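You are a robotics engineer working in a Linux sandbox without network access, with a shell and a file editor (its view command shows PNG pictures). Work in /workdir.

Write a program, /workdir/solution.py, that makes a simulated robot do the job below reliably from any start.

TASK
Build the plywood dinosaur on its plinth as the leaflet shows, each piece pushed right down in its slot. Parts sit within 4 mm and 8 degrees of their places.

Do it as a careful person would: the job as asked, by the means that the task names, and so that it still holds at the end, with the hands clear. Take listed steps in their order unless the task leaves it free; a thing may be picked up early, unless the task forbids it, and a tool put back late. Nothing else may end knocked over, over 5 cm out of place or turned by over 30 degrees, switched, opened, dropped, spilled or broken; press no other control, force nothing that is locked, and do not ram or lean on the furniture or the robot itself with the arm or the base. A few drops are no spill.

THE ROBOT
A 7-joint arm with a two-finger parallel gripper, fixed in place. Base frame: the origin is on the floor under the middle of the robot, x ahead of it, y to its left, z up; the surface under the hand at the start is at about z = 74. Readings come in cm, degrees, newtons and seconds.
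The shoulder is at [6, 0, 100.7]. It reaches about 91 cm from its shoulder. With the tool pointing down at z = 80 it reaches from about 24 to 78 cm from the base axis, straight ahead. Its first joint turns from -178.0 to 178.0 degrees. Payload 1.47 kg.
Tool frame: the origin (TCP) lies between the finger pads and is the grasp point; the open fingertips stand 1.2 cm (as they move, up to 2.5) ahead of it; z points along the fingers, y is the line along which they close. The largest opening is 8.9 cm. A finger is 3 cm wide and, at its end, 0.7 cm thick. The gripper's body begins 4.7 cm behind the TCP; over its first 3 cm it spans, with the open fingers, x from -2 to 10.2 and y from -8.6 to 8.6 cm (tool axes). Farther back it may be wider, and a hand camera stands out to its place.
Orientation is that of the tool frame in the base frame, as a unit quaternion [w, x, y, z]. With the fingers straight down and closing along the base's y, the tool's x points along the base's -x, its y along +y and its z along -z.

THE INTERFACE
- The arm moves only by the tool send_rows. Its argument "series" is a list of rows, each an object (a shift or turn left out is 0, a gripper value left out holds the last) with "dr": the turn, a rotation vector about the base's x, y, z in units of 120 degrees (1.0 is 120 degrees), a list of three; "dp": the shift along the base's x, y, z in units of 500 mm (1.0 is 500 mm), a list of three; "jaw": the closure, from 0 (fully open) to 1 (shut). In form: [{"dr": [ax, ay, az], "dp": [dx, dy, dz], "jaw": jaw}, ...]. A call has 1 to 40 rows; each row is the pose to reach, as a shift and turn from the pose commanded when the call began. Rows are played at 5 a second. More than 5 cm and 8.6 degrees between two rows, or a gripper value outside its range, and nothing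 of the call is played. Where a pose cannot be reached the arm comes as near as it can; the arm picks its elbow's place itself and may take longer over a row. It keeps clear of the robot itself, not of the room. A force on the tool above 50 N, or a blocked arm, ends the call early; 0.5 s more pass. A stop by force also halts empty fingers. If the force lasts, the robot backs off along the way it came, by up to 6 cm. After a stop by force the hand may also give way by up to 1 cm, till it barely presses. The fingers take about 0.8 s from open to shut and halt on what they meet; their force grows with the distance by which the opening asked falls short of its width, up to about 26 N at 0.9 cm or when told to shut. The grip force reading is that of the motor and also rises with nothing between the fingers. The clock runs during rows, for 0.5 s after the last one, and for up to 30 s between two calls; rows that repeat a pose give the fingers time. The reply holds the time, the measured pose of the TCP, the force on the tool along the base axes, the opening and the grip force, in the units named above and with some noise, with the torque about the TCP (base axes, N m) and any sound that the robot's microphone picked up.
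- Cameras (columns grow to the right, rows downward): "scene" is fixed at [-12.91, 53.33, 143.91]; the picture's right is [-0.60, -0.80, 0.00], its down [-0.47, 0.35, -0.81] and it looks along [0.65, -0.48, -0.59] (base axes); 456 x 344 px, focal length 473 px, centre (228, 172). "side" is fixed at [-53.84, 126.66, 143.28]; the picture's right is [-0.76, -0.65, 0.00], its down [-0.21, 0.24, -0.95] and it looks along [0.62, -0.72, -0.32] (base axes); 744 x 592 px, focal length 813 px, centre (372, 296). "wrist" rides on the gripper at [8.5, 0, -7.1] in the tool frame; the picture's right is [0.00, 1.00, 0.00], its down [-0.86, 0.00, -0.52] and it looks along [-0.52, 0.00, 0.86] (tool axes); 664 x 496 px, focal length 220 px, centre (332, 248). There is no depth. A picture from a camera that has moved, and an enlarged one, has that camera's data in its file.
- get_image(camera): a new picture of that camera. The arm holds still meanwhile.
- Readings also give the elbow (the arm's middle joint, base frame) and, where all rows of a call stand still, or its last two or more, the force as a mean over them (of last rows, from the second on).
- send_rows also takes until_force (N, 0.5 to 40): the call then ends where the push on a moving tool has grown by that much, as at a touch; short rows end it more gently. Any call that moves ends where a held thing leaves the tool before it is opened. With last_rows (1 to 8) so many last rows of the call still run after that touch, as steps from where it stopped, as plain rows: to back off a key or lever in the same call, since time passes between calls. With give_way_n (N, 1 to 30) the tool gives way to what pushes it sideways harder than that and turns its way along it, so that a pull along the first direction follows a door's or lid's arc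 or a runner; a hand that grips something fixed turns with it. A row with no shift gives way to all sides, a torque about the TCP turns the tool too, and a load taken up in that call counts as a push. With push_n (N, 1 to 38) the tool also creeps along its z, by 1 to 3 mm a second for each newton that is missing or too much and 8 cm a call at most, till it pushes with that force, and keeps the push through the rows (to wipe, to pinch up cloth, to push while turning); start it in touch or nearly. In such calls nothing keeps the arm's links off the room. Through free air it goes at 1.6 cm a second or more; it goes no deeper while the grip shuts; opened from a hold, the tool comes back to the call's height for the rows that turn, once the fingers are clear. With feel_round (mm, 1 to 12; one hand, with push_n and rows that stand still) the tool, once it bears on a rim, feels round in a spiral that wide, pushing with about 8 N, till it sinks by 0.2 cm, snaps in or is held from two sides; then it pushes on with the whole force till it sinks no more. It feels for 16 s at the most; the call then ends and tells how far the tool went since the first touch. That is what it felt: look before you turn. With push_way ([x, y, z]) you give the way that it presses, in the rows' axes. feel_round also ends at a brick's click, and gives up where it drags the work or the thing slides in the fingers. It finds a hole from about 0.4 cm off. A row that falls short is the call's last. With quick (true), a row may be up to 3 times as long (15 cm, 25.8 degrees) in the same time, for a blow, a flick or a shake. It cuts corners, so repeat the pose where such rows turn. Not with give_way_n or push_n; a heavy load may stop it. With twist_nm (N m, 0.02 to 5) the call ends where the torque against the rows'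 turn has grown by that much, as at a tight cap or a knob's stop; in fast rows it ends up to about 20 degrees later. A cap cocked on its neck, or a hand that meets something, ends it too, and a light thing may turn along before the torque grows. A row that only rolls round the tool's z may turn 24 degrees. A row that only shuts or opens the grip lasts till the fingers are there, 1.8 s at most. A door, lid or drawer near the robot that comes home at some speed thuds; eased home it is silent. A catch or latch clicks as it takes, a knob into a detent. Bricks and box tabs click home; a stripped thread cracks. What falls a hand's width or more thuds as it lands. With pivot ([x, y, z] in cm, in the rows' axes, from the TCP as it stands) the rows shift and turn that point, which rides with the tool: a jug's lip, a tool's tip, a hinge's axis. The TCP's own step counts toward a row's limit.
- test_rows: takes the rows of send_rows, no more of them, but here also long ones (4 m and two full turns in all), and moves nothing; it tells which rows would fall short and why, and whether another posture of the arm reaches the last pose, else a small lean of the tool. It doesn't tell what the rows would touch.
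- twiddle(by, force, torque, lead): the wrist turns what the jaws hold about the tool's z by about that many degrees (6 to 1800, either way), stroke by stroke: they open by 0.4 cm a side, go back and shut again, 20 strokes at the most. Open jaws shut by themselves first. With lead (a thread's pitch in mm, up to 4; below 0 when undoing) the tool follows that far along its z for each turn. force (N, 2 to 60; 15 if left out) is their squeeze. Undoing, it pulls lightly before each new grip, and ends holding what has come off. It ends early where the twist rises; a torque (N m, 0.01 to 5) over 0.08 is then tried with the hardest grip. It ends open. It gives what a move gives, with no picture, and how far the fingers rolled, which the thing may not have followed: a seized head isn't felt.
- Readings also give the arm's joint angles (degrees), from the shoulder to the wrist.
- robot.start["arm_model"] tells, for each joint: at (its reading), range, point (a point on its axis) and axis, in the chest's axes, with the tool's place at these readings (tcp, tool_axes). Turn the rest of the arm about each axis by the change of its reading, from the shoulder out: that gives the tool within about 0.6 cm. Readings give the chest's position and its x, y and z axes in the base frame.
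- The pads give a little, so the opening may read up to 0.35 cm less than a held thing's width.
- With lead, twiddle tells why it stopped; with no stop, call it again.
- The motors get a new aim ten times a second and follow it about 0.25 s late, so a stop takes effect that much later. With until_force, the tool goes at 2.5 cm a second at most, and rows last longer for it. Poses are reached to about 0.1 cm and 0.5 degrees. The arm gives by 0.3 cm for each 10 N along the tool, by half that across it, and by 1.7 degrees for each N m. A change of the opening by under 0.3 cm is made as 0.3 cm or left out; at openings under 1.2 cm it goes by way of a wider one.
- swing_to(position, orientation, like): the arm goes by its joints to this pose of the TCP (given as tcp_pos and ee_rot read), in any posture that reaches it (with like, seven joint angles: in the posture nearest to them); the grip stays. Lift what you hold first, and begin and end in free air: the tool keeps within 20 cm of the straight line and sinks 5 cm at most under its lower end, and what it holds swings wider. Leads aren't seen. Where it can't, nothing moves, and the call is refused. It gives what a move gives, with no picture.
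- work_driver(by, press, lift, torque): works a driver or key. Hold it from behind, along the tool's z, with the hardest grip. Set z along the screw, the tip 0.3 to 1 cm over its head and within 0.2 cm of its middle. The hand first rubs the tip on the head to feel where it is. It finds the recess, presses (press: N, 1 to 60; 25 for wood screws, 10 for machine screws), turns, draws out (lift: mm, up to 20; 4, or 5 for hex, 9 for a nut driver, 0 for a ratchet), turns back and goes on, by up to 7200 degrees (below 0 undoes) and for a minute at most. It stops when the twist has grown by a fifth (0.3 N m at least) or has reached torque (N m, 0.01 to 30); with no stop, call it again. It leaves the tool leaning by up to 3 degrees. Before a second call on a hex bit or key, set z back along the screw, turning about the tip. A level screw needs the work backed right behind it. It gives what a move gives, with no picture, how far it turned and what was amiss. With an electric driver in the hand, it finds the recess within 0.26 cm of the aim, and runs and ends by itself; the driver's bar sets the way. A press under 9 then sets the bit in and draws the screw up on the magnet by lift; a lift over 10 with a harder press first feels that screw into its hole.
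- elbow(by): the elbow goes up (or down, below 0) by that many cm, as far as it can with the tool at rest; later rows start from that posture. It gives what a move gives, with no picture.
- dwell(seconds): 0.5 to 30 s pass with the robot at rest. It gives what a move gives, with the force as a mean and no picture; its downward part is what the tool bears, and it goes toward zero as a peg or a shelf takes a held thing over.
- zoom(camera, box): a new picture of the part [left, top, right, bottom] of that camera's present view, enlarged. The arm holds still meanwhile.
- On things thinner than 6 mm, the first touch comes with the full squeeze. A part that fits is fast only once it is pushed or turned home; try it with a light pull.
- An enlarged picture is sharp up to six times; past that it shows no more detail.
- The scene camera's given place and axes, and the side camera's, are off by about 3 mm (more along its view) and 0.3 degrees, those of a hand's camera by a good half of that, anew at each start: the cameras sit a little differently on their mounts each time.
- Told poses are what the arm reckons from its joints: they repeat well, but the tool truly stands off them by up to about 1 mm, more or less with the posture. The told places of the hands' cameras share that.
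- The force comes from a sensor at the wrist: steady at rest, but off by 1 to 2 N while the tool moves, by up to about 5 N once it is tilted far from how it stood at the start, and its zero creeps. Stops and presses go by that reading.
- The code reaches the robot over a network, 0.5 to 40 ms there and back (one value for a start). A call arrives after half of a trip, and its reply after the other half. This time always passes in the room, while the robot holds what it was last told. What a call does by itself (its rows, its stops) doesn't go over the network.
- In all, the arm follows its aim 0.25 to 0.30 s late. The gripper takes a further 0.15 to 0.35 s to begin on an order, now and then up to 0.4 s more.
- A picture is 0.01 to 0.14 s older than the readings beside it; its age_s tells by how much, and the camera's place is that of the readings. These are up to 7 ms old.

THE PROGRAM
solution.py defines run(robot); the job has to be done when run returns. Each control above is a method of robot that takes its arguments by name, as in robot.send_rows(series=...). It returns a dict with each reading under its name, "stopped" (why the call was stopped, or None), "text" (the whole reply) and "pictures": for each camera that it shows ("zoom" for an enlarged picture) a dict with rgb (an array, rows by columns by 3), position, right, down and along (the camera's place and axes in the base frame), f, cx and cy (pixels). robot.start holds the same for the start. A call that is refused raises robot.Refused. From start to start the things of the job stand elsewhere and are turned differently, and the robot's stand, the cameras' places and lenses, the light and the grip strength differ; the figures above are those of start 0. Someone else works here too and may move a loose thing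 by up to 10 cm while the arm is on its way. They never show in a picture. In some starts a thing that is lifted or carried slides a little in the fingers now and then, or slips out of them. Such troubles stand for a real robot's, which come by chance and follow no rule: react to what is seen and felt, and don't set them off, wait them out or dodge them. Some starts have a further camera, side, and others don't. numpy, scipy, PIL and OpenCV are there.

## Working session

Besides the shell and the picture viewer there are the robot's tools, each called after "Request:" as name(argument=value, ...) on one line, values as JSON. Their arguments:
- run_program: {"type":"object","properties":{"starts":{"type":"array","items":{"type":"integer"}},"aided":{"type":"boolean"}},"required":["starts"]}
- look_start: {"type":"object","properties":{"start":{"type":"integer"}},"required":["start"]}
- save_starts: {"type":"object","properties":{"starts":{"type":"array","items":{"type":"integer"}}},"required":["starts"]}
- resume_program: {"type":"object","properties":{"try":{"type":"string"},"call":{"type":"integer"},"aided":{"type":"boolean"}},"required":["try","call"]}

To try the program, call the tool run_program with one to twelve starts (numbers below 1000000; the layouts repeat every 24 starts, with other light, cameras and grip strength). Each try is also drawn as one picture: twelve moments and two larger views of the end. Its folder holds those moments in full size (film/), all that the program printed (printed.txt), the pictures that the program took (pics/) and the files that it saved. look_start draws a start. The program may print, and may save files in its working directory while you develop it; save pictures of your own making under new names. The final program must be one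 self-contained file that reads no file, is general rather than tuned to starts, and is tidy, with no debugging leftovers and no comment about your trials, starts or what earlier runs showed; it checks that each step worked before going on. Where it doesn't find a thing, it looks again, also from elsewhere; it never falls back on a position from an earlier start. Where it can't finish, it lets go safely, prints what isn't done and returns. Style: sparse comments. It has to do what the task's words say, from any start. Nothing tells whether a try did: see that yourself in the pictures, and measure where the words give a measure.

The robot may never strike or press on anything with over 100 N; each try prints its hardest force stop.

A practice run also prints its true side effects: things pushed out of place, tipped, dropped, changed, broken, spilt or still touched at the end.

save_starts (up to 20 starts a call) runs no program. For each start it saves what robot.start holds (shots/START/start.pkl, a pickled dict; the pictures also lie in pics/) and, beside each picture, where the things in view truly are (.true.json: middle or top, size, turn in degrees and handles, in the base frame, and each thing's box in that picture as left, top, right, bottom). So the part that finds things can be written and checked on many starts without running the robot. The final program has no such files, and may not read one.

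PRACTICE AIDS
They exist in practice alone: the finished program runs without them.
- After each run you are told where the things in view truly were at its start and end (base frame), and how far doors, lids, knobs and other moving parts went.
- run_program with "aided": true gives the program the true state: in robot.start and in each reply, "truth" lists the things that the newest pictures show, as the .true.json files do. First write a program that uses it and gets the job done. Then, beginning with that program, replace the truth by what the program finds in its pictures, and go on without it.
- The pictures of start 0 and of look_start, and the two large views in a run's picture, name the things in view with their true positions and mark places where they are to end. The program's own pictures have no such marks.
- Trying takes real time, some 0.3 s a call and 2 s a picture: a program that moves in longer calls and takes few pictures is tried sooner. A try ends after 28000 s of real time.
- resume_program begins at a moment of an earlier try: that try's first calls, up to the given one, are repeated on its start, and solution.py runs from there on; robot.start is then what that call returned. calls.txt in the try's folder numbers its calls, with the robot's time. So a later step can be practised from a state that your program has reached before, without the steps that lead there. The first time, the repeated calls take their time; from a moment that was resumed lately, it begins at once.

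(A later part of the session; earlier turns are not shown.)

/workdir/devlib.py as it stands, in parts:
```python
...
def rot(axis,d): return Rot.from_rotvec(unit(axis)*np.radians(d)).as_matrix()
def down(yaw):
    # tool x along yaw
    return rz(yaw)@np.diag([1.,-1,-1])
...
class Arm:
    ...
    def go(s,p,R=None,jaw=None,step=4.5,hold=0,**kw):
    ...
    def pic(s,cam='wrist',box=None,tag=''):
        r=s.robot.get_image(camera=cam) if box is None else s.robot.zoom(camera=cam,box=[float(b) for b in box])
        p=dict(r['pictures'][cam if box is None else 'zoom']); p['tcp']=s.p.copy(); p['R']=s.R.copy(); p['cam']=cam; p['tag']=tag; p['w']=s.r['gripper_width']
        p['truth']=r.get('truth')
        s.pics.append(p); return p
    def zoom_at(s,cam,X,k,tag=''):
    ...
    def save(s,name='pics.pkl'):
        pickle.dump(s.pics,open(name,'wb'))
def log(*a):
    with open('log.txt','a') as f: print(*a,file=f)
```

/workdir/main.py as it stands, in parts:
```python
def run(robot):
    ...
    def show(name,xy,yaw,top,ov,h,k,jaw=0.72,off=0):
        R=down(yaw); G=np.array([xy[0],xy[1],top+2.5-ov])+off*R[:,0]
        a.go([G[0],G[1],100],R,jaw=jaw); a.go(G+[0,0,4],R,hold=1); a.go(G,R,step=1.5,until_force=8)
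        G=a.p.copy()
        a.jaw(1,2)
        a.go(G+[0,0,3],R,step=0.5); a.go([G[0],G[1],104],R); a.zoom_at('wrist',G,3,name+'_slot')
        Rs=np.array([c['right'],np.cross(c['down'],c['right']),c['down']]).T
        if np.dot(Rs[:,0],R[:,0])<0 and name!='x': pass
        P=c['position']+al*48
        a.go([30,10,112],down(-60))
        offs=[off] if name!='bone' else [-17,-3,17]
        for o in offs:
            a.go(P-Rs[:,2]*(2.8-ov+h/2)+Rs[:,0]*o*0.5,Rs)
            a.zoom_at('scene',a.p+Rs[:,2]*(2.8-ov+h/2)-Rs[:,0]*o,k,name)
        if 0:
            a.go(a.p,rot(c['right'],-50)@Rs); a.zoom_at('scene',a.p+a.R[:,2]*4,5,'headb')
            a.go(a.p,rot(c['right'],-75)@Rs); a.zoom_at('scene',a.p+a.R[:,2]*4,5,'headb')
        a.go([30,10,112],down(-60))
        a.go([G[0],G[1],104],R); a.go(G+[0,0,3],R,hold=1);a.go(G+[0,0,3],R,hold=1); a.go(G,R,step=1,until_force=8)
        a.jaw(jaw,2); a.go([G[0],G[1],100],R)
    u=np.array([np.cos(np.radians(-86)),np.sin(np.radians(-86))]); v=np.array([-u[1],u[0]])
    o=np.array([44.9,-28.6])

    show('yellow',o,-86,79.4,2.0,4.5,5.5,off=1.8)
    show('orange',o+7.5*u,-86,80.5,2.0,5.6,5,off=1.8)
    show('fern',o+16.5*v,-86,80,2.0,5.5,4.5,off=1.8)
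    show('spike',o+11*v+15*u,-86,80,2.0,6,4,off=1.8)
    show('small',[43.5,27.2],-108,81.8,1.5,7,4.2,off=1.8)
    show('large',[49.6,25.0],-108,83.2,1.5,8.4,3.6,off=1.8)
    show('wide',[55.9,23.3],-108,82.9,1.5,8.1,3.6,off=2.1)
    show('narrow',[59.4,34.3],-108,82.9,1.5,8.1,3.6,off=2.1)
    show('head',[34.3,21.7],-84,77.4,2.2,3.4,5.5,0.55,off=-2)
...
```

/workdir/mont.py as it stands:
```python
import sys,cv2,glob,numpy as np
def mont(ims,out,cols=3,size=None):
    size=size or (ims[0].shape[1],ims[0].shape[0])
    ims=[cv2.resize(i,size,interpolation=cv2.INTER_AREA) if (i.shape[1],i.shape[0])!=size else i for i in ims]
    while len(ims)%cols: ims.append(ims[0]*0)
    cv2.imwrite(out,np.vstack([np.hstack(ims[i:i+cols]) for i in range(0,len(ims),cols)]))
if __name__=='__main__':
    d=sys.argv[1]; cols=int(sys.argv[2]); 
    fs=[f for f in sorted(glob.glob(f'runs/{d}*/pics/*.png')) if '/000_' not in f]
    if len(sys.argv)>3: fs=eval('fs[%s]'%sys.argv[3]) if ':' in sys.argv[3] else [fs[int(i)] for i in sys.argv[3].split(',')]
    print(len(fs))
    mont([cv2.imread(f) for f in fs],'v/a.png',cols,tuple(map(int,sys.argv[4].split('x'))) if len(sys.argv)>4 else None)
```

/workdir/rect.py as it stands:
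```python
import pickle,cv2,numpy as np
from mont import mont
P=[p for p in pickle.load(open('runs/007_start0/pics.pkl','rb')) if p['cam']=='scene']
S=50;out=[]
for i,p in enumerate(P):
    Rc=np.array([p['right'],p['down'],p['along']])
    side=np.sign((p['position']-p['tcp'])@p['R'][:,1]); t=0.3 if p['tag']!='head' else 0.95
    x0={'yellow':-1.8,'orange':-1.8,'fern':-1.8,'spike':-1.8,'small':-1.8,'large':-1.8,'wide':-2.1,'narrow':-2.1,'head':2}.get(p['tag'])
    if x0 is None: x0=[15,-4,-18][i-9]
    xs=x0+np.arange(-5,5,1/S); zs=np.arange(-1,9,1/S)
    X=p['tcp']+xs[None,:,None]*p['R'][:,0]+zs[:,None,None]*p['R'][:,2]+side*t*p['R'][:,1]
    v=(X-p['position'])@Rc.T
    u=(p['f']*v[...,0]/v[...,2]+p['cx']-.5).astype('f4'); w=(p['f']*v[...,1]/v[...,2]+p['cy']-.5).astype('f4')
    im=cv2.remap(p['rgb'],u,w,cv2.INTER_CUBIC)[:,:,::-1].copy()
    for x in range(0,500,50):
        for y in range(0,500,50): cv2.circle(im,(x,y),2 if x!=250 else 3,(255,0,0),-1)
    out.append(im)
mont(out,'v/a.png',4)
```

View /workdir/v/a.png

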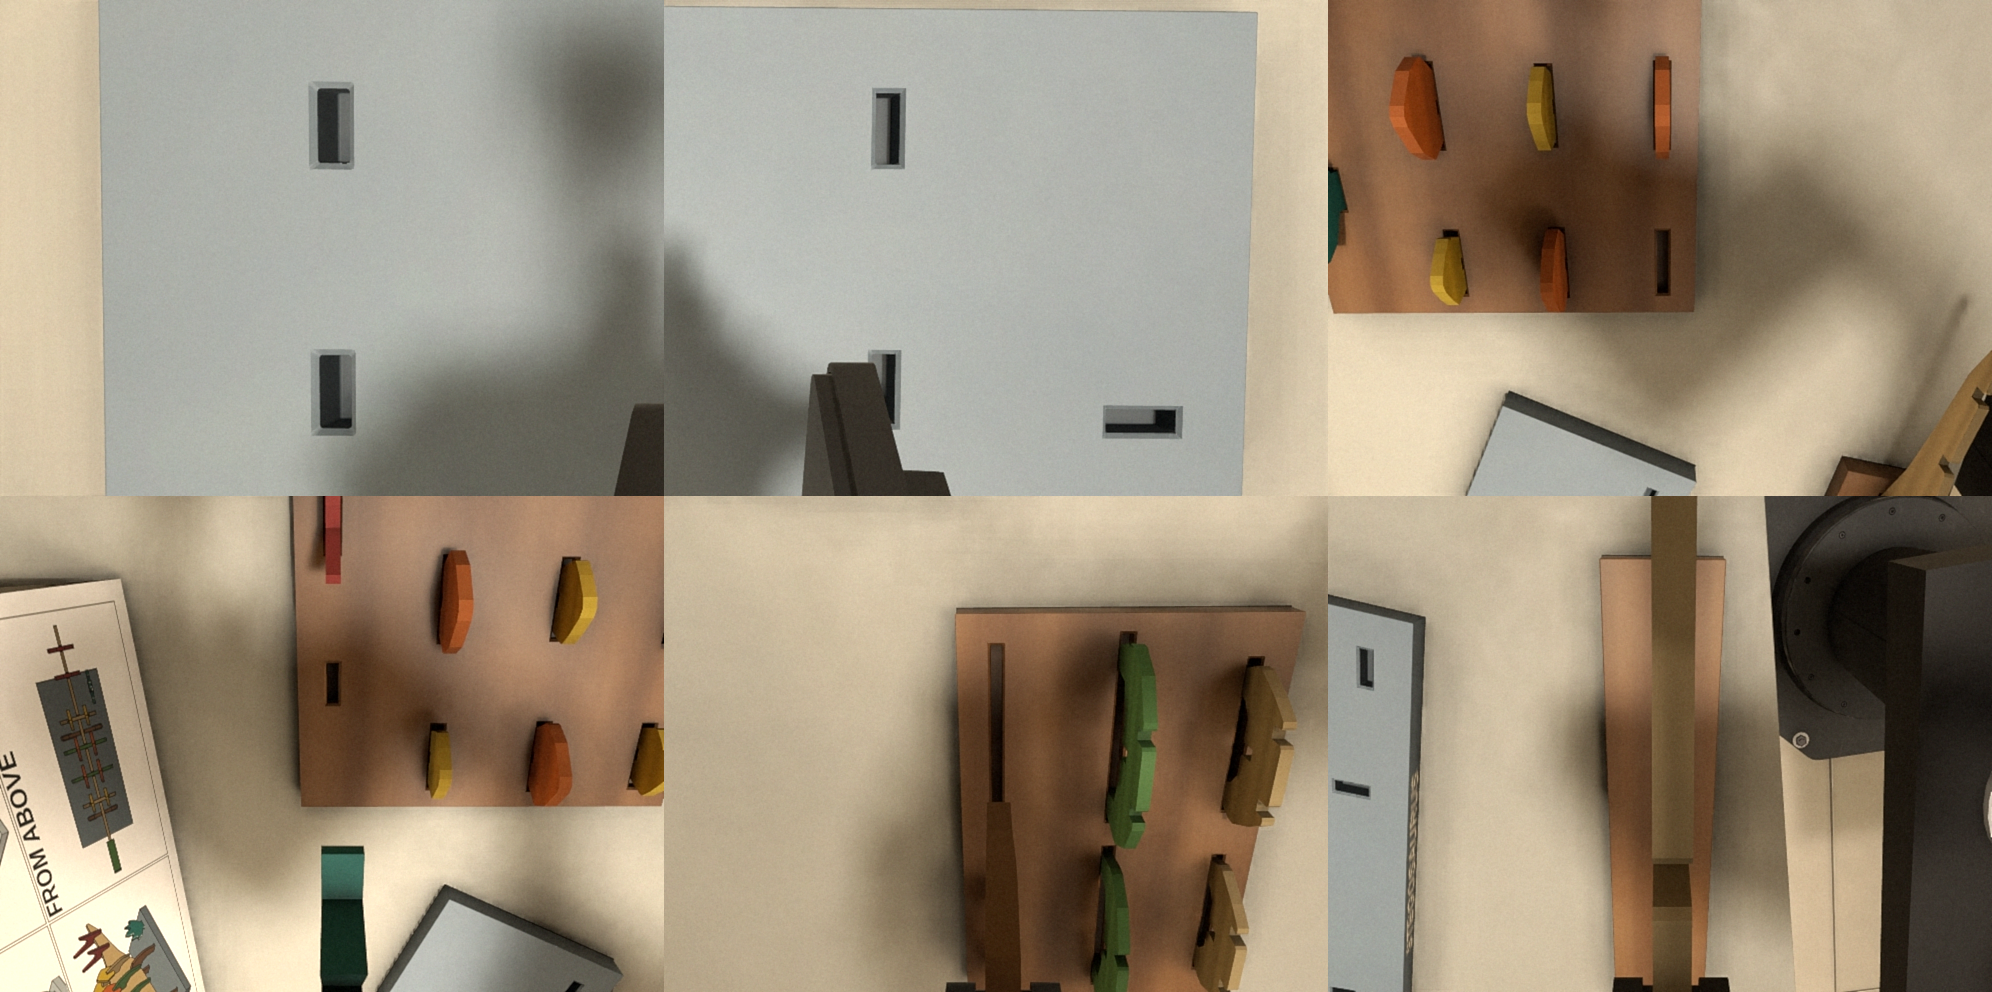

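```bash
cd /workdir; mkdir -p src
cat > src/a_head.py <<'EOF'
"""Builds the plywood dinosaur. Lengths are in cm, angles in degrees, forces in N."""
import itertools

import cv2
import numpy as np
from scipy.spatial.transform import Rotation

UP = np.array([0.0, 0.0, 1.0])


# ---------------------------------------------------------------- geometry

def unit(v):
    v = np.asarray(v, float)
    return v / (np.linalg.norm(v, axis=-1, keepdims=True) + 1e-12)


def pose(shift=(0, 0, 0), turn=(0, 0, 0)):
    T = np.eye(4)
    T[:3, :3] = Rotation.from_rotvec(np.array(turn, float), degrees=True).as_matrix()
    T[:3, 3] = shift
    return T


def at(x=0.0, y=0.0, z=0.0, yaw=0.0):
    return pose((x, y, z), (0, 0, yaw))


def inv(T):
    U = np.eye(4)
    U[:3, :3] = T[:3, :3].T
    U[:3, 3] = -T[:3, :3].T @ T[:3, 3]
    return U


def apply(T, points):
    return np.asarray(points, float) @ T[:3, :3].T + T[:3, 3]


def turn_of(T):
    return Rotation.from_matrix(T[:3, :3]).as_rotvec(degrees=True)


def offset(A, B):
    """Shift and turn that take A to B, in A's axes."""
    D = inv(A) @ B
    return np.r_[D[:3, 3], turn_of(D)]


def heading(v):
    return float(np.degrees(np.arctan2(v[1], v[0])))


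def wrap(angle):
    return (angle + 180.0) % 360.0 - 180.0


def moved(T, shift):
    U = T.copy()
    U[:3, 3] += shift
    return U


EOF
cat > src/b_shape.py <<'EOF'
class Shape:
    """An outline in the x-z plane, extruded along y, with the mouths of slots on its top."""

    def __init__(self, outline, thick, colour=None, mouths=()):
        o = np.array(outline, float)
        if np.sum(o[:, 0] * np.roll(o[:, 1], -1) - o[:, 1] * np.roll(o[:, 0], -1)) < 0:
            o = o[::-1]
        self.outline, self.thick, self.colour = o, thick, colour
        self.low = np.array([o[:, 0].min(), -thick / 2, o[:, 1].min()])
        self.high = np.array([o[:, 0].max(), thick / 2, o[:, 1].max()])
        self.middle = (self.low + self.high) / 2
        self.corners = np.array(list(itertools.product(*zip(self.low, self.high))))
        v = np.c_[o[:, 0], np.zeros(len(o)), o[:, 1]]
        w = np.roll(v, -1, 0)
        rim = unit(np.cross(w - v, [0, -1, 0]))
        side = np.tile([0.0, 1.0, 0.0], (len(o), 1))
        half = side * thick / 2
        sharp = np.sum(rim * np.roll(rim, 1, 0), 1) < 0.9
        edges = [np.c_[v + half, w + half, rim, side, np.ones(len(o))],
                 np.c_[v - half, w - half, rim, -side, np.ones(len(o))],
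                 np.c_[v - half, v + half, rim, np.roll(rim, 1, 0), sharp]]
        for x, y, dx, dy in mouths:
            c = np.array([[x + i * dx / 2, y + j * dy / 2, self.high[2]]
                          for i, j in ((-1, -1), (1, -1), (1, 1), (-1, 1))])
            edges.append(np.c_[c, np.roll(c, -1, 0), np.tile(UP, (4, 2)), np.ones(4)])
        self.edges = np.vstack(edges)
        self.rim = rim
        self.cache = {}

    def edge_points(self, step):
        """Points along all edges: place, tangent, the two faces' normals, sharpness."""
        step = 2 ** (round(2 * np.log2(max(step, 0.06))) / 2)
        if step not in self.cache:
            a, b = self.edges[:, :3], self.edges[:, 3:6]
            count = np.round(np.linalg.norm(b - a, axis=1) / step).astype(int)
            e = np.repeat(np.arange(len(a)), count)
            s = np.concatenate([(np.arange(n) + 0.5) / n for n in count if n])[:, None]
            self.cache[step] = np.c_[a[e] + s * (b - a)[e], unit(b - a)[e], self.edges[e, 6:]]
        return self.cache[step]

    def face_points(self):
        """Points spread over all faces, with their normals."""
        if 'faces' not in self.cache:
            size = self.high - self.low
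            step = np.sqrt((size[0] * size[2] + size[0] * size[1]) / 160)
            x, z = np.meshgrid(*[np.arange(self.low[i] + step / 2, self.high[i], step) for i in (0, 2)])
            flat = np.c_[x.ravel(), z.ravel()]
            flat = flat[self.contains(flat)]
            rows = [np.c_[flat[:, 0], np.full(len(flat), s * self.thick / 2), flat[:, 1],
                          np.tile([0, s, 0], (len(flat), 1))] for s in (-1, 1)]
            across = max(1, round(self.thick / step))
            for a, b, n in zip(self.outline, np.roll(self.outline, -1, 0), self.rim):
                along = round(np.linalg.norm(b - a) / step)
                for i, j in itertools.product(range(along), range(across)):
                    p = a + (b - a) * (i + 0.5) / along
                    rows.append([[p[0], ((j + 0.5) / across - 0.5) * self.thick, p[1], *n]])
            self.cache['faces'] = np.vstack(rows)
        return self.cache['faces']

    def contains(self, flat):
        a, b = self.outline, np.roll(self.outline, -1, 0)
        x, z = flat[:, :1], flat[:, 1:]
        spans = (a[:, 1] > z) != (b[:, 1] > z)
        cut = a[:, 0] + (z - a[:, 1]) * (b - a)[:, 0] / ((b - a)[:, 1] + 1e-12)
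        return np.sum(spans & (x < cut), 1) % 2 == 1

    def blocks(self, points, eye):
        """Which lines from points to the eye (own axes) pass through the shape."""
        ray = eye - points + 1e-9
        s0, s1 = (self.low - points) / ray, (self.high - points) / ray
        enter = np.maximum(np.minimum(s0, s1).max(1), 0)
        leave = np.minimum(np.maximum(s0, s1).min(1), 1)
        hit = enter < leave
        if len(self.outline) > 4 and hit.any():
            p = (points + enter[:, None] * ray)[hit][:, ::2]
            d = ((leave - enter)[:, None] * ray)[hit][:, None, ::2]
            a = self.outline[None] - p[:, None]
            e = (np.roll(self.outline, -1, 0) - self.outline)[None]
            det = d[..., 0] * e[..., 1] - d[..., 1] * e[..., 0] + 1e-15
            s = (a[..., 0] * e[..., 1] - a[..., 1] * e[..., 0]) / det
            t = (a[..., 0] * d[..., 1] - a[..., 1] * d[..., 0]) / det
            hit[hit] = np.any((s > 0) & (s < 1) & (t > 0) & (t < 1), 1) | self.contains(p + d[:, 0] / 2)
        return hit


def mirrored(half):
    return half + [(-x, z) for x, z in half[::-1] if x]


def block(length, width, height, colour=None, mouths=()):
    return Shape([(-length / 2, 0), (length / 2, 0), (length / 2, height), (-length / 2, height)],
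                 width, colour, mouths)


class Body:
    """A thing, or a bare frame, whose pose is kept relative to a parent."""

    def __init__(self, name, shape=None, parent=None, local=None):
        self.name, self.shape, self.parent = name, shape, parent
        self.local = np.eye(4) if local is None else local

    @property
    def world(self):
        return self.local if self.parent is None else self.parent.world @ self.local

    @property
    def middle(self):
        return apply(self.world, self.shape.middle)

    def put(self, parent, world):
        self.parent = parent
        self.local = world.copy() if parent is None else inv(parent.world) @ world

    def chain(self):
        return [self] + (self.parent.chain() if self.parent else [])


EOF
cat > src/d_vision.py <<'EOF'
# ---------------------------------------------------------------- fitting models to pictures

class View:
    """A picture; mount is the camera's error in its own axes, screens hide parts of it."""

    def __init__(self, picture, mount, screens=()):
        self.rgb, self.mount, self.screens = picture['rgb'], mount, list(screens)
        self.f = float(picture['f'])
        self.centre = np.array([picture['cx'], picture['cy']]) - 0.5
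        self.size = np.array(self.rgb.shape[1::-1])
        axes = np.array([picture['right'], picture['down'], picture['along']]).T
        self.told = np.eye(4)
        self.told[:3, :3] = Rotation.from_matrix(axes).as_matrix()
        self.told[:3, 3] = picture['position']
        self.levels = {}

    @property
    def world(self):
        return self.told @ self.mount.local

    def level(self, blur):
        if blur not in self.levels:
            self.levels[blur] = cv2.GaussianBlur(np.sqrt(self.rgb.astype(np.float32) + 12), (0, 0), blur)
        return self.levels[blur]

    def project(self, points):
        v = apply(inv(self.world), points)
        depth = np.maximum(v[..., 2:], 1e-3)
        return self.f * v[..., :2] / depth + self.centre, depth[..., 0]

    def inside(self, pixels, margin=3):
        return np.all((pixels > margin) & (pixels < self.size - 1 - margin), -1)

    def scale(self, point):
        return self.f / max(self.project(point)[1], 5.0)

    def clear(self, points, bodies):
        eye = self.world[:3, 3]
        free = np.ones(len(points), bool)
        for shape, T in self.screens + [(b.shape, b.world) for b in bodies]:
            U = inv(T)
            free &= ~shape.blocks(apply(U, points), apply(U, eye))
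        return free


def read(image, pixels):
    p = pixels.reshape(len(pixels), -1, 2).astype(np.float32)
    out = cv2.remap(image, p[..., 0], p[..., 1], cv2.INTER_LINEAR, borderMode=cv2.BORDER_REPLICATE)
    return out.reshape(pixels.shape[:-1] + image.shape[2:])


class Edges:
    """The edges of some bodies that a view should show, and the picture's contrast across them."""

    def __init__(self, view, bodies, others, reach, spacing=4.0, blur=0.8):
        self.view, self.bodies = view, bodies
        eye = view.world[:3, 3]
        rows = []
        for i, body in enumerate(bodies):
            T = body.world
            e = body.shape.edge_points(spacing / view.scale(body.middle))
            look = unit(apply(inv(T), eye) - e[:, :3])
            f1, f2 = np.sum(e[:, 6:9] * look, 1), np.sum(e[:, 9:12] * look, 1)
            contour = np.minimum(f1, f2) < 0
            keep = (np.maximum(f1, f2) > 0.02) & (contour | (e[:, 12] > 0))
            keep &= np.abs(np.sum(e[:, 3:6] * look, 1)) < 0.96
            keep &= view.inside(view.project(apply(T, e[:, :3]))[0])
            lifted = apply(T, e[:, :3] + 0.03 * (e[:, 6:9] + e[:, 9:12]))
            rows.append(np.c_[e[:, :3], apply(T, e[:, :3]), e[:, 3:6] @ T[:3, :3].T, lifted,
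                              contour, np.full(len(e), i)][keep])
        rows = np.vstack(rows)
        rows = rows[view.clear(rows[:, 9:12], others)]
        self.points, self.contour, self.owner = rows[:, :3], rows[:, 12] > 0, rows[:, 13].astype(int)
        self.pixels = view.project(rows[:, 3:6])[0]
        along = unit(view.project(rows[:, 3:6] + 0.01 * rows[:, 6:9])[0] - self.pixels)
        self.normal = along[:, ::-1] * [1, -1]
        self.step = blur / 1.6
        n = int(reach / self.step) + 2
        self.steps = np.arange(-n, n + 1) * self.step
        self.contrast = np.zeros((len(rows), len(self.steps)), np.float32)
        if len(rows):
            line = self.pixels[:, None] + self.steps[None, :, None] * self.normal[:, None]
            a, b, c = [read(view.level(blur), line + k * 1.8 * blur * along[:, None]) for k in (-1, 0, 1)]
            across = np.linalg.norm(np.gradient(a + b + c, axis=1), axis=2) * 1.6 / 3
            slope = np.linalg.norm(a - c, axis=2) / 3.6
            self.contrast = np.maximum(across - slope, 0) * view.inside(line, 1)
            self.floor = 2.5 * np.quantile(across, 0.3) + 0.01

    def linearise(self, free):
        """Where each point lies along its normal now, and how that changes with the free poses."""
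        X = np.zeros_like(self.points)
        for i, body in enumerate(self.bodies):
            X[self.owner == i] = apply(body.world, self.points[self.owner == i])
        C = self.view.world
        pixels, depth = self.view.project(X)
        g = np.c_[self.normal * self.view.f, -np.sum(self.normal * (pixels - self.view.centre), 1)]
        g = (g / depth[:, None]) @ C[:3, :3].T
        J = np.zeros((len(X), 6 * len(free)))
        for k, node in enumerate(free):
            if node is self.view.mount:
                T, sign = C, -np.ones(len(X))
            else:
                T, sign = node.world, np.array([node in b.chain() for b in self.bodies], float)[self.owner]
            if sign.any():
                J[:, 6 * k:6 * k + 6] = sign[:, None] * np.c_[
                    g @ T[:3, :3], np.radians(np.cross(X - T[:3, 3], g) @ T[:3, :3])]
        return np.sum(self.normal * (pixels - self.pixels), 1), J

    def peaks(self, count=4):
        g = self.contrast
        top = (g[:, 1:-1] > g[:, :-2]) & (g[:, 1:-1] >= g[:, 2:]) & (g[:, 1:-1] > self.floor)
        height = np.where(top, g[:, 1:-1], 0)
        j = np.argsort(-height, 1)[:, :count]
        i = np.arange(len(g))[:, None]
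        a, b, c = g[i, j], g[i, j + 1], g[i, j + 2]
        place = self.steps[j + 1] + self.step * np.clip((a - c) / (2 * (a - 2 * b + c) - 1e-9), -1, 1)
        return place, height[i, j] / (height[i, j] + 2 * self.floor)


def search(views, bodies, others, node, spans, blur=1.6):
    """Moves node to where, within spans along its own axes, the edges match best."""
    spans = np.array(spans, float)
    sets = []
    for view in views:
        e = Edges(view, bodies, others, 1, 5.0, blur)
        if len(e.points) > 5:
            J = e.linearise([node])[1]
            reach = min(float(np.max(np.abs(J) @ spans)) + 2, 150)
            sets.append((Edges(view, bodies, others, reach, 5.0, blur), J))
    if not sets:
        return
    speed = np.max([np.quantile(np.abs(J), 0.9, axis=0) for _, J in sets], 0)
    counts = np.ceil(spans * speed / (1.3 * blur))
    while np.prod(2 * counts + 1) > 30000:
        counts[np.argmax(counts)] -= 1
    grid = np.array(list(itertools.product(*[np.linspace(-s, s, int(2 * n + 1)) if n else [0.0]
                                             for s, n in zip(spans, counts)])), np.float32)
    score = np.zeros(len(grid))
    for e, J in sets:
        strength = e.contrast / (e.contrast + 3 * e.floor)
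        skip = 1 + len(J) // 400
        for row, j in zip(strength[::skip], (J[::skip] / e.step).astype(np.float32)):
            score += skip * row[np.clip(np.rint(grid @ j).astype(int) + len(row) // 2, 0, len(row) - 1)]
    score *= 1 - 0.04 * np.sum((grid / (spans + 1e-9)) ** 2, 1)
    best = grid[np.argmax(score)]
    node.local = node.local @ pose(best[:3], best[3:])


def refine(views, bodies, others, free, reaches=(4.0, 2.0), prior=None):
    """Least squares on the nearest edges. free maps bodies and mounts to their six spreads.

    Returns for each body the share of its expected edge points that were found, and their count.
    """
    nodes = list(free)
    start = {n: (prior or {}).get(n, n.local.copy()) for n in nodes}
    spread = np.maximum(np.concatenate([free[n] for n in nodes]), 1e-5) if nodes else np.zeros(0)
    tally = {b: np.zeros(2) for b in bodies}
    for reach in reaches:
        sets = [e for e in (Edges(v, bodies, others, reach + 1) for v in views) if len(e.points)]
        found = [e.peaks() for e in sets]
        tally = {b: np.zeros(2) for b in bodies}
        for width in np.geomspace(reach, max(reach / 3, 1.0), 5):
            H = np.diag(spread ** -2.0)
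            rhs = -np.concatenate([offset(start[n], n.local) for n in nodes] + [[]]) / spread ** 2
            hits = []
            for e, (place, strength) in zip(sets, found):
                now, J = e.linearise(nodes)
                miss = place - now[:, None]
                weight = strength / (1 + (miss / (0.6 * width)) ** 2) ** 2
                pick = np.arange(len(now)), np.argmax(weight, 1)
                H += J.T @ (J * weight[pick][:, None])
                rhs += J.T @ (weight[pick] * miss[pick])
                hits.append((np.abs(miss[pick]) < 1.3) & (strength[pick] > 0))
            for n, d in zip(nodes, np.linalg.solve(H, rhs).reshape(-1, 6)):
                n.local = n.local @ pose(d[:3], d[3:])
        for e, hit in zip(sets, hits):
            for i, b in enumerate(bodies):
                tally[b] += hit[e.owner == i].sum(), np.sum(e.owner == i)
    return {b: (t[0] / max(t[1], 1), int(t[1])) for b, t in tally.items()}


EOF
cat > shapes0.py <<'EOF'
N=0.32;C=0.45
HALF=dict(
yellow=[(0,1.0),(N,1.0),(N,.13),(C,0),(1.2,0),(1.7,2.2),(1.7,2.54),(1.44,3.08),(.42,4.3),(0,4.5)],
orange=[(0,1.0),(N,1.0),(N,.13),(C,0),(1.2,0),(2.1,2.2),(2.1,2.5),(1.6,3.85),(.4,5.35),(0,5.6)],
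spike=[(0,1.0),(N,1.0),(N,.13),(C,0),(1.2,0),(2.68,6.1),(2.6,6.3),(2.4,6.3),(.78,3.68),(0,3.5)],
small=[(0,3.8),(N,3.8),(N,2.53),(C,2.4),(1.5,2.4),(2.2,1.6),(2.5,0),(3.4,0),(4,2.25),(4,2.9),(3.2,5.2),(2.5,6.55),(2.25,6.68),(2.12,6.55),(2.12,5.7),(1.48,5.7),(1.48,6.87),(1.35,7),(0,7)],
large=[(0,5.2),(N,5.2),(N,3.93),(C,3.8),(1.5,3.8),(3.07,3),(3.37,0),(4.28,0),(4.9,3.5),(4.9,4.4),(4.1,6.57),(2.52,7.95),(2.25,8.03),(2.12,7.9),(2.12,7.1),(1.48,7.1),(1.48,8.27),(1.35,8.4),(0,8.4)],
wide=[(0,4.7),(1.67,4.5),(2.38,3.43),(2.5,1.6),(2.5,.08),(2.58,0),(4.22,0),(4.3,.08),(4.3,1.8),(4.7,4.2),(4.7,5),(4.18,6.77),(3,7.96),(1.2,8.08),(C,8),(N,7.87),(N,6.35),(0,6.35)],
narrow=[(0,4.7),(1.1,4.5),(1.8,3.43),(1.9,1.6),(1.9,.08),(1.98,0),(3.22,0),(3.3,.08),(3.3,1.8),(3.7,4.2),(3.7,5),(3.2,6.78),(2.2,7.96),(1,8.08),(C,8),(N,7.87),(N,6.35),(0,6.35)],
)
FULL=dict(
head=[(-3.35,0.7),(-3.05,0.2),(-2.4,0),(2.92,0),(3.33,0.7),(3.33,2.1),(2.75,3.0),(1.65,3.38),(0.25,3.2),(-1.3,2.3),(-2.97,1.87),(-3.36,1.3)],
bone=[(x+1.39,z) for x,z in [(-17.2,4.5),(-17.12,4.58),(-15.42,4.58),(-15.36,4.5),(-15.36,3.1),(-13.38,3.1),(-11.24,4.15),(-8.87,5.55),(-6.8,6.7),(-6.65,6.6),(-6.65,5.37),(-6.02,5.37),(-6.02,6.95),(-5.87,7.15),(-3.84,8.03),(-1.83,8.5),(-1.67,8.4),(-1.67,7.02),(-1.03,7.02),(-1.03,8.55),(-0.9,8.7),(1.1,8.98),(3.18,9.0),(3.32,8.87),(3.32,7.4),(3.96,7.4),(3.96,8.78),(4.08,8.94),(6.15,8.67),(8.15,8.1),(8.31,7.92),(8.31,6.37),(8.95,6.37),(8.95,7.68),(9.08,7.8),(12.12,6.75),(15.16,6.05),(15.31,5.88),(15.31,4.95),(15.95,4.95),(15.95,5.75),(16.06,5.84),(19.4,5.74),(19.54,5.6),(19.54,4.74),(20.16,4.74),(20.16,5.57),(20.3,5.67),(23.35,5.35),(23.35,4.9),(20.36,3.53),(16.59,3.05),(13.13,2.38),(10.29,1.17),(8.3,0),(6.54,0),(6.42,0.13),(6.42,1.38),(5.78,1.38),(5.78,0.13),(5.65,0),(-8.42,0),(-8.56,0.13),(-8.56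,1.42),(-9.19,1.42),(-9.19,0.13),(-9.33,0),(-10.2,0),(-12.3,0.62),(-15.9,0.95),(-17.2,1.8)]])
EOF
python3 - <<'EOF'
s=open('main.py').read()
i=s.index("    show('yellow'")
s=s[:i]+'''
    show('fern',o+16.5*v+3.75*u,-86,81,2.0,6.5,4,off=1.8)
    show('spike',o+11*v+15*u,-86,81.2,2.0,6.4,4,off=2.6)
    a.go([45,-10,103],down(-21))
    a.look(np.array([34.3,21.7,75.7]),25,6,85); a.go(a.p+[0,0,8])
    # leaflet
    a.go([50,-3,100],down(-150)); a.go([54,-7,96],down(-150)@rot([0,1,0],-15))
    a.pic(tag='leaf')
    for X in ([66,-22,78],[69,-12,78],[75,-14,86],[72,-24,86],[80,-16,94]): a.zoom_at('wrist',X,4.5,'leaf')
    a.save()
'''
open('main.py','w').write(s)
EOF
cat devlib.py main.py > solution.py
```

```text
(no output)
```

Request:
run_program(starts=[0], aided=true)

```text
start 0: the program ran to its end; ended at 81 s after 45 calls; force stops 0; side effects: none; picture: runs/008_start0/film.png
truly, at the start (base frame, cm): dinosaur plinth middle [53.1, -3.6, 75.0], turned -111.0 degrees; narrow leg piece middle [59.4, 34.3, 78.8], turned -108.0 degrees; wide leg piece middle [55.9, 23.3, 78.8], turned -108.0 degrees; backbone piece middle [30.5, -7.4, 79.4], turned -99.0 degrees; head piece middle [34.3, 21.7, 75.7], turned -84.0 degrees; small rib piece middle [46.8, 37.7, 78.3], turned -108.0 degrees; yellow back plate middle [44.9, -28.6, 77.1], turned -86.0 degrees; yellow back plate middle [50.9, -35.7, 77.1], turned -86.0 degrees; large rib piece middle [53.1, 36.0, 79.0], turned -108.0 degrees; orange back plate middle [45.4, -36.1, 77.7], turned -86.0 degrees; orange back plate middle [50.4, -28.2, 77.7], turned -86.0 degrees; large rib piece middle [49.6, 25.0, 79.0], turned -108.0 degrees; orange back plate middle [51.4, -43.2, 77.7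], turned -86.0 degrees; orange back plate middle [56.4, -35.3, 77.7], turned -86.0 degrees; small rib piece middle [43.5, 27.2, 78.3], turned -108.0 degrees; yellow back plate middle [46.0, -43.6, 77.1], turned -86.0 degrees
truly, at the end (base frame, cm): dinosaur plinth middle [53.1, -3.6, 75.0], turned -111.0 degrees; narrow leg piece middle [59.4, 34.3, 78.8], turned -108.0 degrees; wide leg piece middle [55.9, 23.3, 78.8], turned -108.0 degrees; backbone piece middle [30.5, -7.4, 79.4], turned -99.0 degrees; head piece middle [34.3, 21.7, 75.7], turned -84.0 degrees; small rib piece middle [46.8, 37.7, 78.3], turned -108.0 degrees; yellow back plate middle [44.9, -28.6, 77.1], turned -86.0 degrees; yellow back plate middle [50.9, -35.7, 77.1], turned -86.0 degrees; large rib piece middle [53.1, 36.0, 79.0], turned -108.0 degrees; orange back plate middle [45.4, -36.1, 77.7], turned -86.0 degrees; orange back plate middle [50.4, -28.2, 77.7], turned -86.0 degrees; large rib piece middle [49.6, 25.0, 79.0], turned -108.0 degrees; orange back plate middle [51.5, -43.2, 77.7], turned -86.0 degrees; orange back plate middle [56.4, -35.3, 77.7], turned -86.0 degrees; small rib piece middle [43.5, 27.2, 78.3], turned -108.0 degrees; yellow back plate middle [46.0, -43.6, 77.1], turned -86.0 degrees
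```

```bash
cd /workdir; sed -i 's/runs\/007/runs\/008/; s/.spike.:-1.8/"spike":-2.6/; s/np.arange(-1,9,1\/S)/np.arange(-2,8,1\/S)/; s/^mont(out.*/P=[p for p in pickle.load(open("runs\/008_start0\/pics.pkl","rb")) if p["tag"]=="leaf"]\nmont(out+[np.clip(p["rgb"][::-1,::-1,::-1]*1.6,0,255).astype("u1") for p in P],"v\/a.png",4)/' rect.py; python3 rect.py
```

```text
(no output)
```

View /workdir/v/a.png

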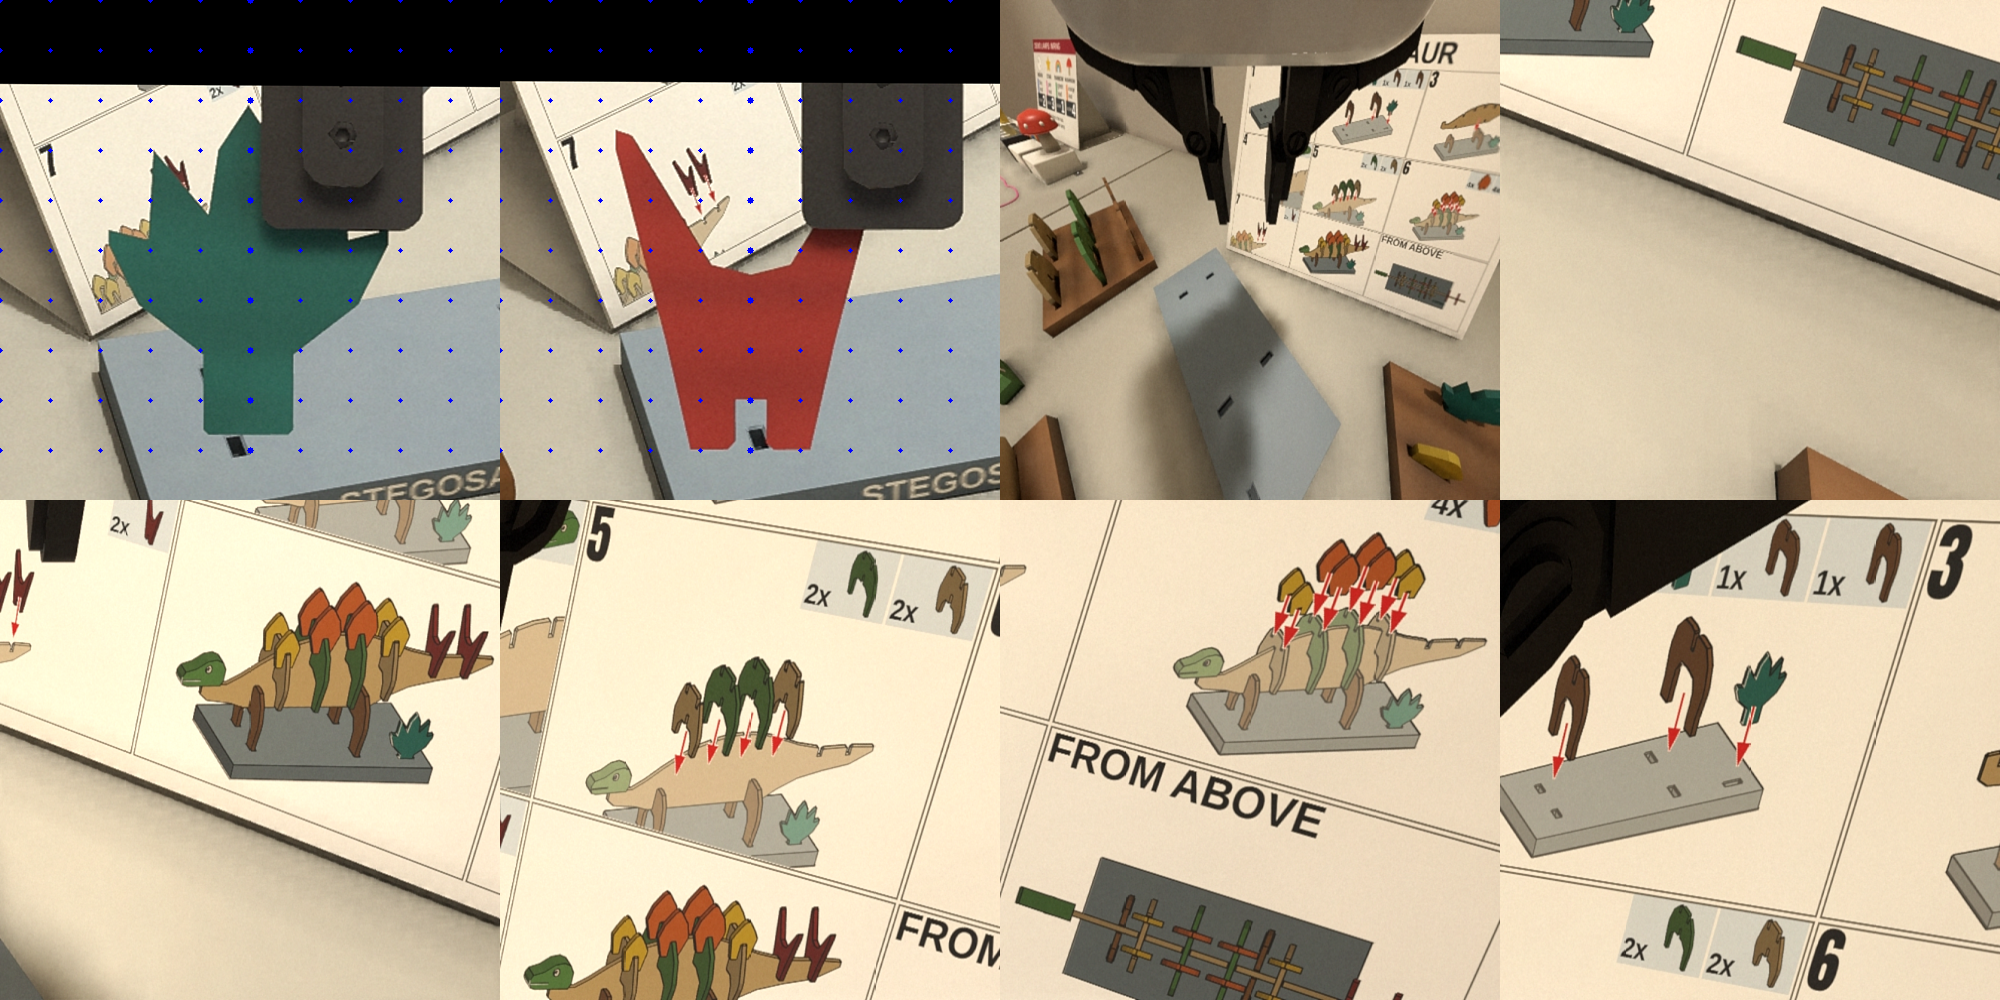

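```bash
cd /workdir; cat >> shapes0.py <<'EOF'
HALF['fern']=[(0,0),(.82,0),(.9,.08),(.9,1.6),(2.2,2.6),(2.8,3.75),(2.8,4.06),(2,3.9),(1.9,5.66),(.8,4.4),(.6,5.7),(0,6.52)]
HALF['spike']=[(0,1.0),(N,1.0),(N,.13),(C,0),(1.2,0),(2.68,6.05),(2.7,6.38),(2.45,6.3),(.78,3.68),(0,3.5)]
EOF
cat > fitshape.py <<'EOF'
exec(''.join(open(f'src/{n}.py').read() for n in ('a_head','b_shape','d_vision')))
import pickle
from shapes0 import *
from mont import mont
P=[]
for r in ('006','007','008'):
    for p in pickle.load(open(f'runs/{r}_start0/pics.pkl','rb')):
        p['run']=r
        if p['cam']=='scene' and not(p['tag']=='fern' and r!='008') and p['tag']!='headb': P.append(p)
init={'006':dict(yellow=(0,6.06),orange=(.04,7.25),spike=(0,6.14),small=(.09,8.54),large=(0,10),wide=(0,9.64),narrow=(.08,9.75),head=(-.03,4.77),bone=(-1.39,9.85)),
'007':dict(yellow=(-1.78,5.14),orange=(-1.74,6.22),spike=(-1.84,5.68),small=(-1.88,8.08),large=(-1.6,9.53),wide=(-2.12,9.18),narrow=(-1.98,9.2),head=(2.08,3.82),bone=(-6.4,9.85)),
'008':dict(fern=(-1.82,6.68),spike=(-2.58,6.98))}
finger=Shape([(-1.75,-6),(1.75,-6),(1.75,3.0),(-1.75,3.0)],3.6)
mount=Body('m'); outs=[]
for name in list(HALF)+list(FULL):
    half=name in HALF; V=np.array(HALF[name] if half else FULL[name],float); V0=V.copy()
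    th=1.9 if name=='head' else .6
    items=[]
    def mk(V): return Shape(mirrored([tuple(v) for v in V]) if half else V,th)
    for p in P:
        if p['tag']!=name: continue
        T=np.eye(4);T[:3,:3]=p['R'];T[:3,3]=p['tcp']
        x,z=init[p['run']][name]
        b=Body(name,mk(V),None,T@pose((x,0,z),(180,0,0)))
        v=View(p,mount,[(finger,T)]); items.append((b,v))
        search([v],[b],[b],b,[.3,0,.3,0,1.5,0])
    for it in range(8):
        sh=mk(V); n=len(V); m=len(items)
        H=np.zeros((2*n+6*m,)*2); rhs=np.zeros(len(H))
        H[:2*n,:2*n]=np.eye(2*n)/.25**2; rhs[:2*n]=-(V-V0).ravel()/.25**2
        if half:
            for i in range(n):
                if V0[i,0]==0: H[2*i,2*i]+=1e8
        res=[]
        for k,(b,v) in enumerate(items):
            b.shape=sh
            e=Edges(v,[b],[b],6 if it<3 else 3,2.0); place,st=e.peaks(); now,J=e.linearise([b])
            w=st/(1+(place/(3 if it<3 else .8))**2)**2; pk=np.arange(len(now)),w.argmax(1); w=w[pk]; miss=place[pk]
            q=e.points[:,::2].copy(); sg=np.where(q[:,0]<0,-1,1) if half else np.ones(len(q)); q[:,0]*=sg
            a=V if not half else V[:-1]; c=np.roll(V,-1,0) if not half else V[1:]
            s=np.clip(((q[:,None]-a)*(c-a)).sum(2)/((c-a)**2).sum(1),0,1); d=np.linalg.norm(a+s[...,None]*(c-a)-q[:,None],axis=2)
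            j=d.argmin(1); s=s[np.arange(len(q)),j]
            A=np.zeros((len(q),len(H))); r=np.arange(len(q))
            for jj,ww in ((j,1-s),((j+1)%n,s)):
                A[r,2*jj]+=J[:,0]*sg*ww; A[r,2*jj+1]+=J[:,2]*ww
            A[:,2*n+6*k:2*n+6*k+6]=J
            H+=A.T@(A*w[:,None]); rhs+=A.T@(w*miss)
            H[2*n+6*k:2*n+6*k+6,2*n+6*k:2*n+6*k+6]+=np.diag(np.array([.5,1e-3,.5,1e-3,1,1e-3])**-2.)
            res.append((np.mean(np.abs(miss)<1),np.median(np.abs(miss))))
        d=np.linalg.solve(H,rhs); V=V+d[:2*n].reshape(-1,2)
        for k,(b,v) in enumerate(items): dd=d[2*n+6*k:][:6]; b.local=b.local@pose(dd[:3],dd[3:])
    V[:,1]-=V[V0[:,1]==0,1].mean()
    print(name,np.round(res,2).tolist(),'\n  ',' '.join('(%.2f,%.2f)'%tuple(q) for q in V))
EOF
python3 fitshape.py
```

```text
yellow [[1.0, 0.08], [0.96, 0.11]] 
   (0.00,1.00) (0.32,1.01) (0.32,0.14) (0.46,-0.00) (1.20,0.00) (1.70,2.21) (1.69,2.49) (1.25,3.23) (0.40,4.30) (-0.00,4.50)
orange [[0.99, 0.05], [0.98, 0.06]] 
   (0.00,1.00) (0.32,1.00) (0.32,0.15) (0.46,0.00) (1.20,-0.00) (2.10,2.20) (2.10,2.50) (1.60,3.95) (0.40,5.40) (-0.00,5.59)
spike [[0.92, 0.33], [0.94, 0.23], [0.95, 0.3]] 
   (0.00,1.00) (0.32,1.01) (0.32,0.14) (0.47,-0.00) (1.16,0.00) (2.69,6.04) (2.70,6.40) (2.38,6.28) (0.79,3.69) (0.00,3.49)
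small [[0.92, 0.19], [0.96, 0.1]] 
   (0.00,3.79) (0.32,3.80) (0.31,2.54) (0.47,2.39) (1.49,2.40) (2.19,1.60) (2.49,0.01) (3.39,-0.01) (4.00,2.20) (4.00,2.98) (3.20,5.19) (2.50,6.59) (2.26,6.67) (2.12,6.57) (2.12,5.70) (1.48,5.69) (1.48,6.77) (1.30,6.99) (-0.00,6.99)
large [[0.96, 0.1], [0.94, 0.13]] 
   (0.00,5.19) (0.32,5.20) (0.31,3.94) (0.46,3.80) (1.50,3.79) (3.09,3.00) (3.40,0.00) (4.29,-0.00) (4.89,3.58) (4.89,4.40) (4.10,6.59) (2.51,7.98) (2.26,8.07) (2.11,7.95) (2.11,7.09) (1.48,7.09) (1.48,8.16) (1.29,8.40) (0.00,8.39)
wide [[0.94, 0.13], [0.95, 0.15]] 
   (-0.00,4.69) (1.69,4.49) (2.39,3.39) (2.45,1.60) (2.50,0.08) (2.61,0.00) (4.19,-0.00) (4.29,0.11) (4.30,1.83) (4.70,4.20) (4.70,5.00) (4.20,6.79) (3.00,7.99) (1.21,8.09) (0.48,7.97) (0.32,7.80) (0.32,6.39) (0.00,6.40)
narrow [[0.97, 0.14], [0.95, 0.14]] 
   (-0.00,4.70) (1.10,4.50) (1.79,3.40) (1.84,1.60) (1.89,0.11) (2.02,0.00) (3.19,-0.00) (3.30,0.10) (3.29,1.79) (3.70,4.22) (3.69,5.01) (3.20,6.80) (2.20,8.00) (1.18,8.09) (0.48,7.97) (0.31,7.79) (0.32,6.39) (0.00,6.39)
fern [[0.97, 0.06]] 
   (0.00,-0.00) (0.80,0.00) (0.89,0.10) (0.90,1.60) (2.19,2.60) (2.78,3.77) (2.81,4.10) (1.99,3.89) (1.90,5.69) (0.79,4.38) (0.60,5.69) (0.00,6.59)
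head [[0.98, 0.06], [0.99, 0.07]] 
   (-3.36,0.70) (-3.06,0.20) (-2.36,0.00) (2.93,-0.00) (3.34,0.70) (3.33,2.10) (2.74,3.00) (1.64,3.40) (0.24,3.20) (-1.32,2.32) (-2.96,1.90) (-3.36,1.31)
bone [[0.96, 0.11], [0.97, 0.13], [0.95, 0.12], [0.98, 0.12], [0.98, 0.09], [0.95, 0.18], [0.97, 0.12]] 
   (-15.85,4.53) (-15.74,4.65) (-14.07,4.64) (-14.05,4.51) (-14.05,3.15) (-11.98,3.17) (-9.92,4.15) (-7.45,5.63) (-5.41,6.67) (-5.26,6.61) (-5.27,5.32) (-4.64,5.32) (-4.63,6.91) (-4.49,7.12) (-2.44,8.00) (-0.43,8.48) (-0.28,8.41) (-0.28,7.03) (0.36,7.03) (0.36,8.56) (0.49,8.70) (2.52,8.99) (4.54,8.99) (4.72,8.86) (4.72,7.39) (5.36,7.37) (5.37,8.81) (5.49,8.94) (7.54,8.67) (9.58,8.10) (9.71,7.94) (9.71,6.37) (10.35,6.37) (10.35,7.72) (10.48,7.82) (13.56,6.76) (16.55,6.09) (16.72,5.90) (16.70,4.97) (17.34,4.98) (17.35,5.75) (17.46,5.87) (20.77,5.78) (20.91,5.63) (20.90,4.77) (21.54,4.76) (21.54,5.60) (21.68,5.74) (24.75,5.46) (24.72,4.95) (21.72,3.56) (18.02,3.06) (14.52,2.37) (11.71,1.16) (9.70,-0.03) (7.97,-0.02) (7.83,0.10) (7.85,1.38) (7.21,1.38) (7.18,0.10) (7.05,-0.03) (-7.03,0.03) (-7.15,0.17) (-7.14,1.43) (-7.78,1.42) (-7.78,0.16) (-7.94,0.02) (-8.68,0.03) (-10.96,0.63) (-14.66,1.04) (-15.86,1.85)
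```

```bash
cd /workdir; cat > rect2.py <<'EOF'
exec(''.join(open(f'src/{n}.py').read() for n in ('a_head','b_shape','d_vision')))
import pickle
from mont import mont
def load(r,tag): return [p for p in pickle.load(open(f'runs/{r}_start0/pics.pkl','rb')) if p['tag']==tag]
m=Body('m')
def ortho(p,T,S=20,w=33,h=25):
    v=View(p,m); x,y=np.meshgrid(np.arange(-w/2,w/2,1/S),np.arange(h/2,-h/2,-1/S))
    im=read(v.rgb,v.project(apply(T,np.dstack([x,y,x*0])))[0]); im=np.clip(im[:,:,::-1]*1.7,0,255).astype('u1').copy()
    for a in range(-15,16,5):
        for b in range(-10,11,5): cv2.circle(im,(int((a+w/2)*S),int((h/2-b)*S)),2,(255,0,0),-1)
    return im
o=[ortho(load('007','plinth')[0],at(53.1,-3.6,76,-111)),ortho(load('005','prack')[0],at(53.6,-35.5,76,-86)),ortho(load('005','rrack')[0],at(51.35,30.5,76,-108)),ortho(load('005','bone')[1],at(30.5,-7.4,76,-99)@at(-4.4))]
p=load('006','headb')[1]; T=np.eye(4);T[:3,:3]=p['R'];T[:3,3]=p['tcp']
o.append(ortho(p,T@pose((-.03,0,4.77)),80,33/4,25/4))
o.append(ortho(load('005','bone')[0],at(30.5,-7.4,76,-99)@at(-4.4)))
mont(o,'v/a.png',3)
EOF
python3 rect2.py
```

```text
(no output)
```

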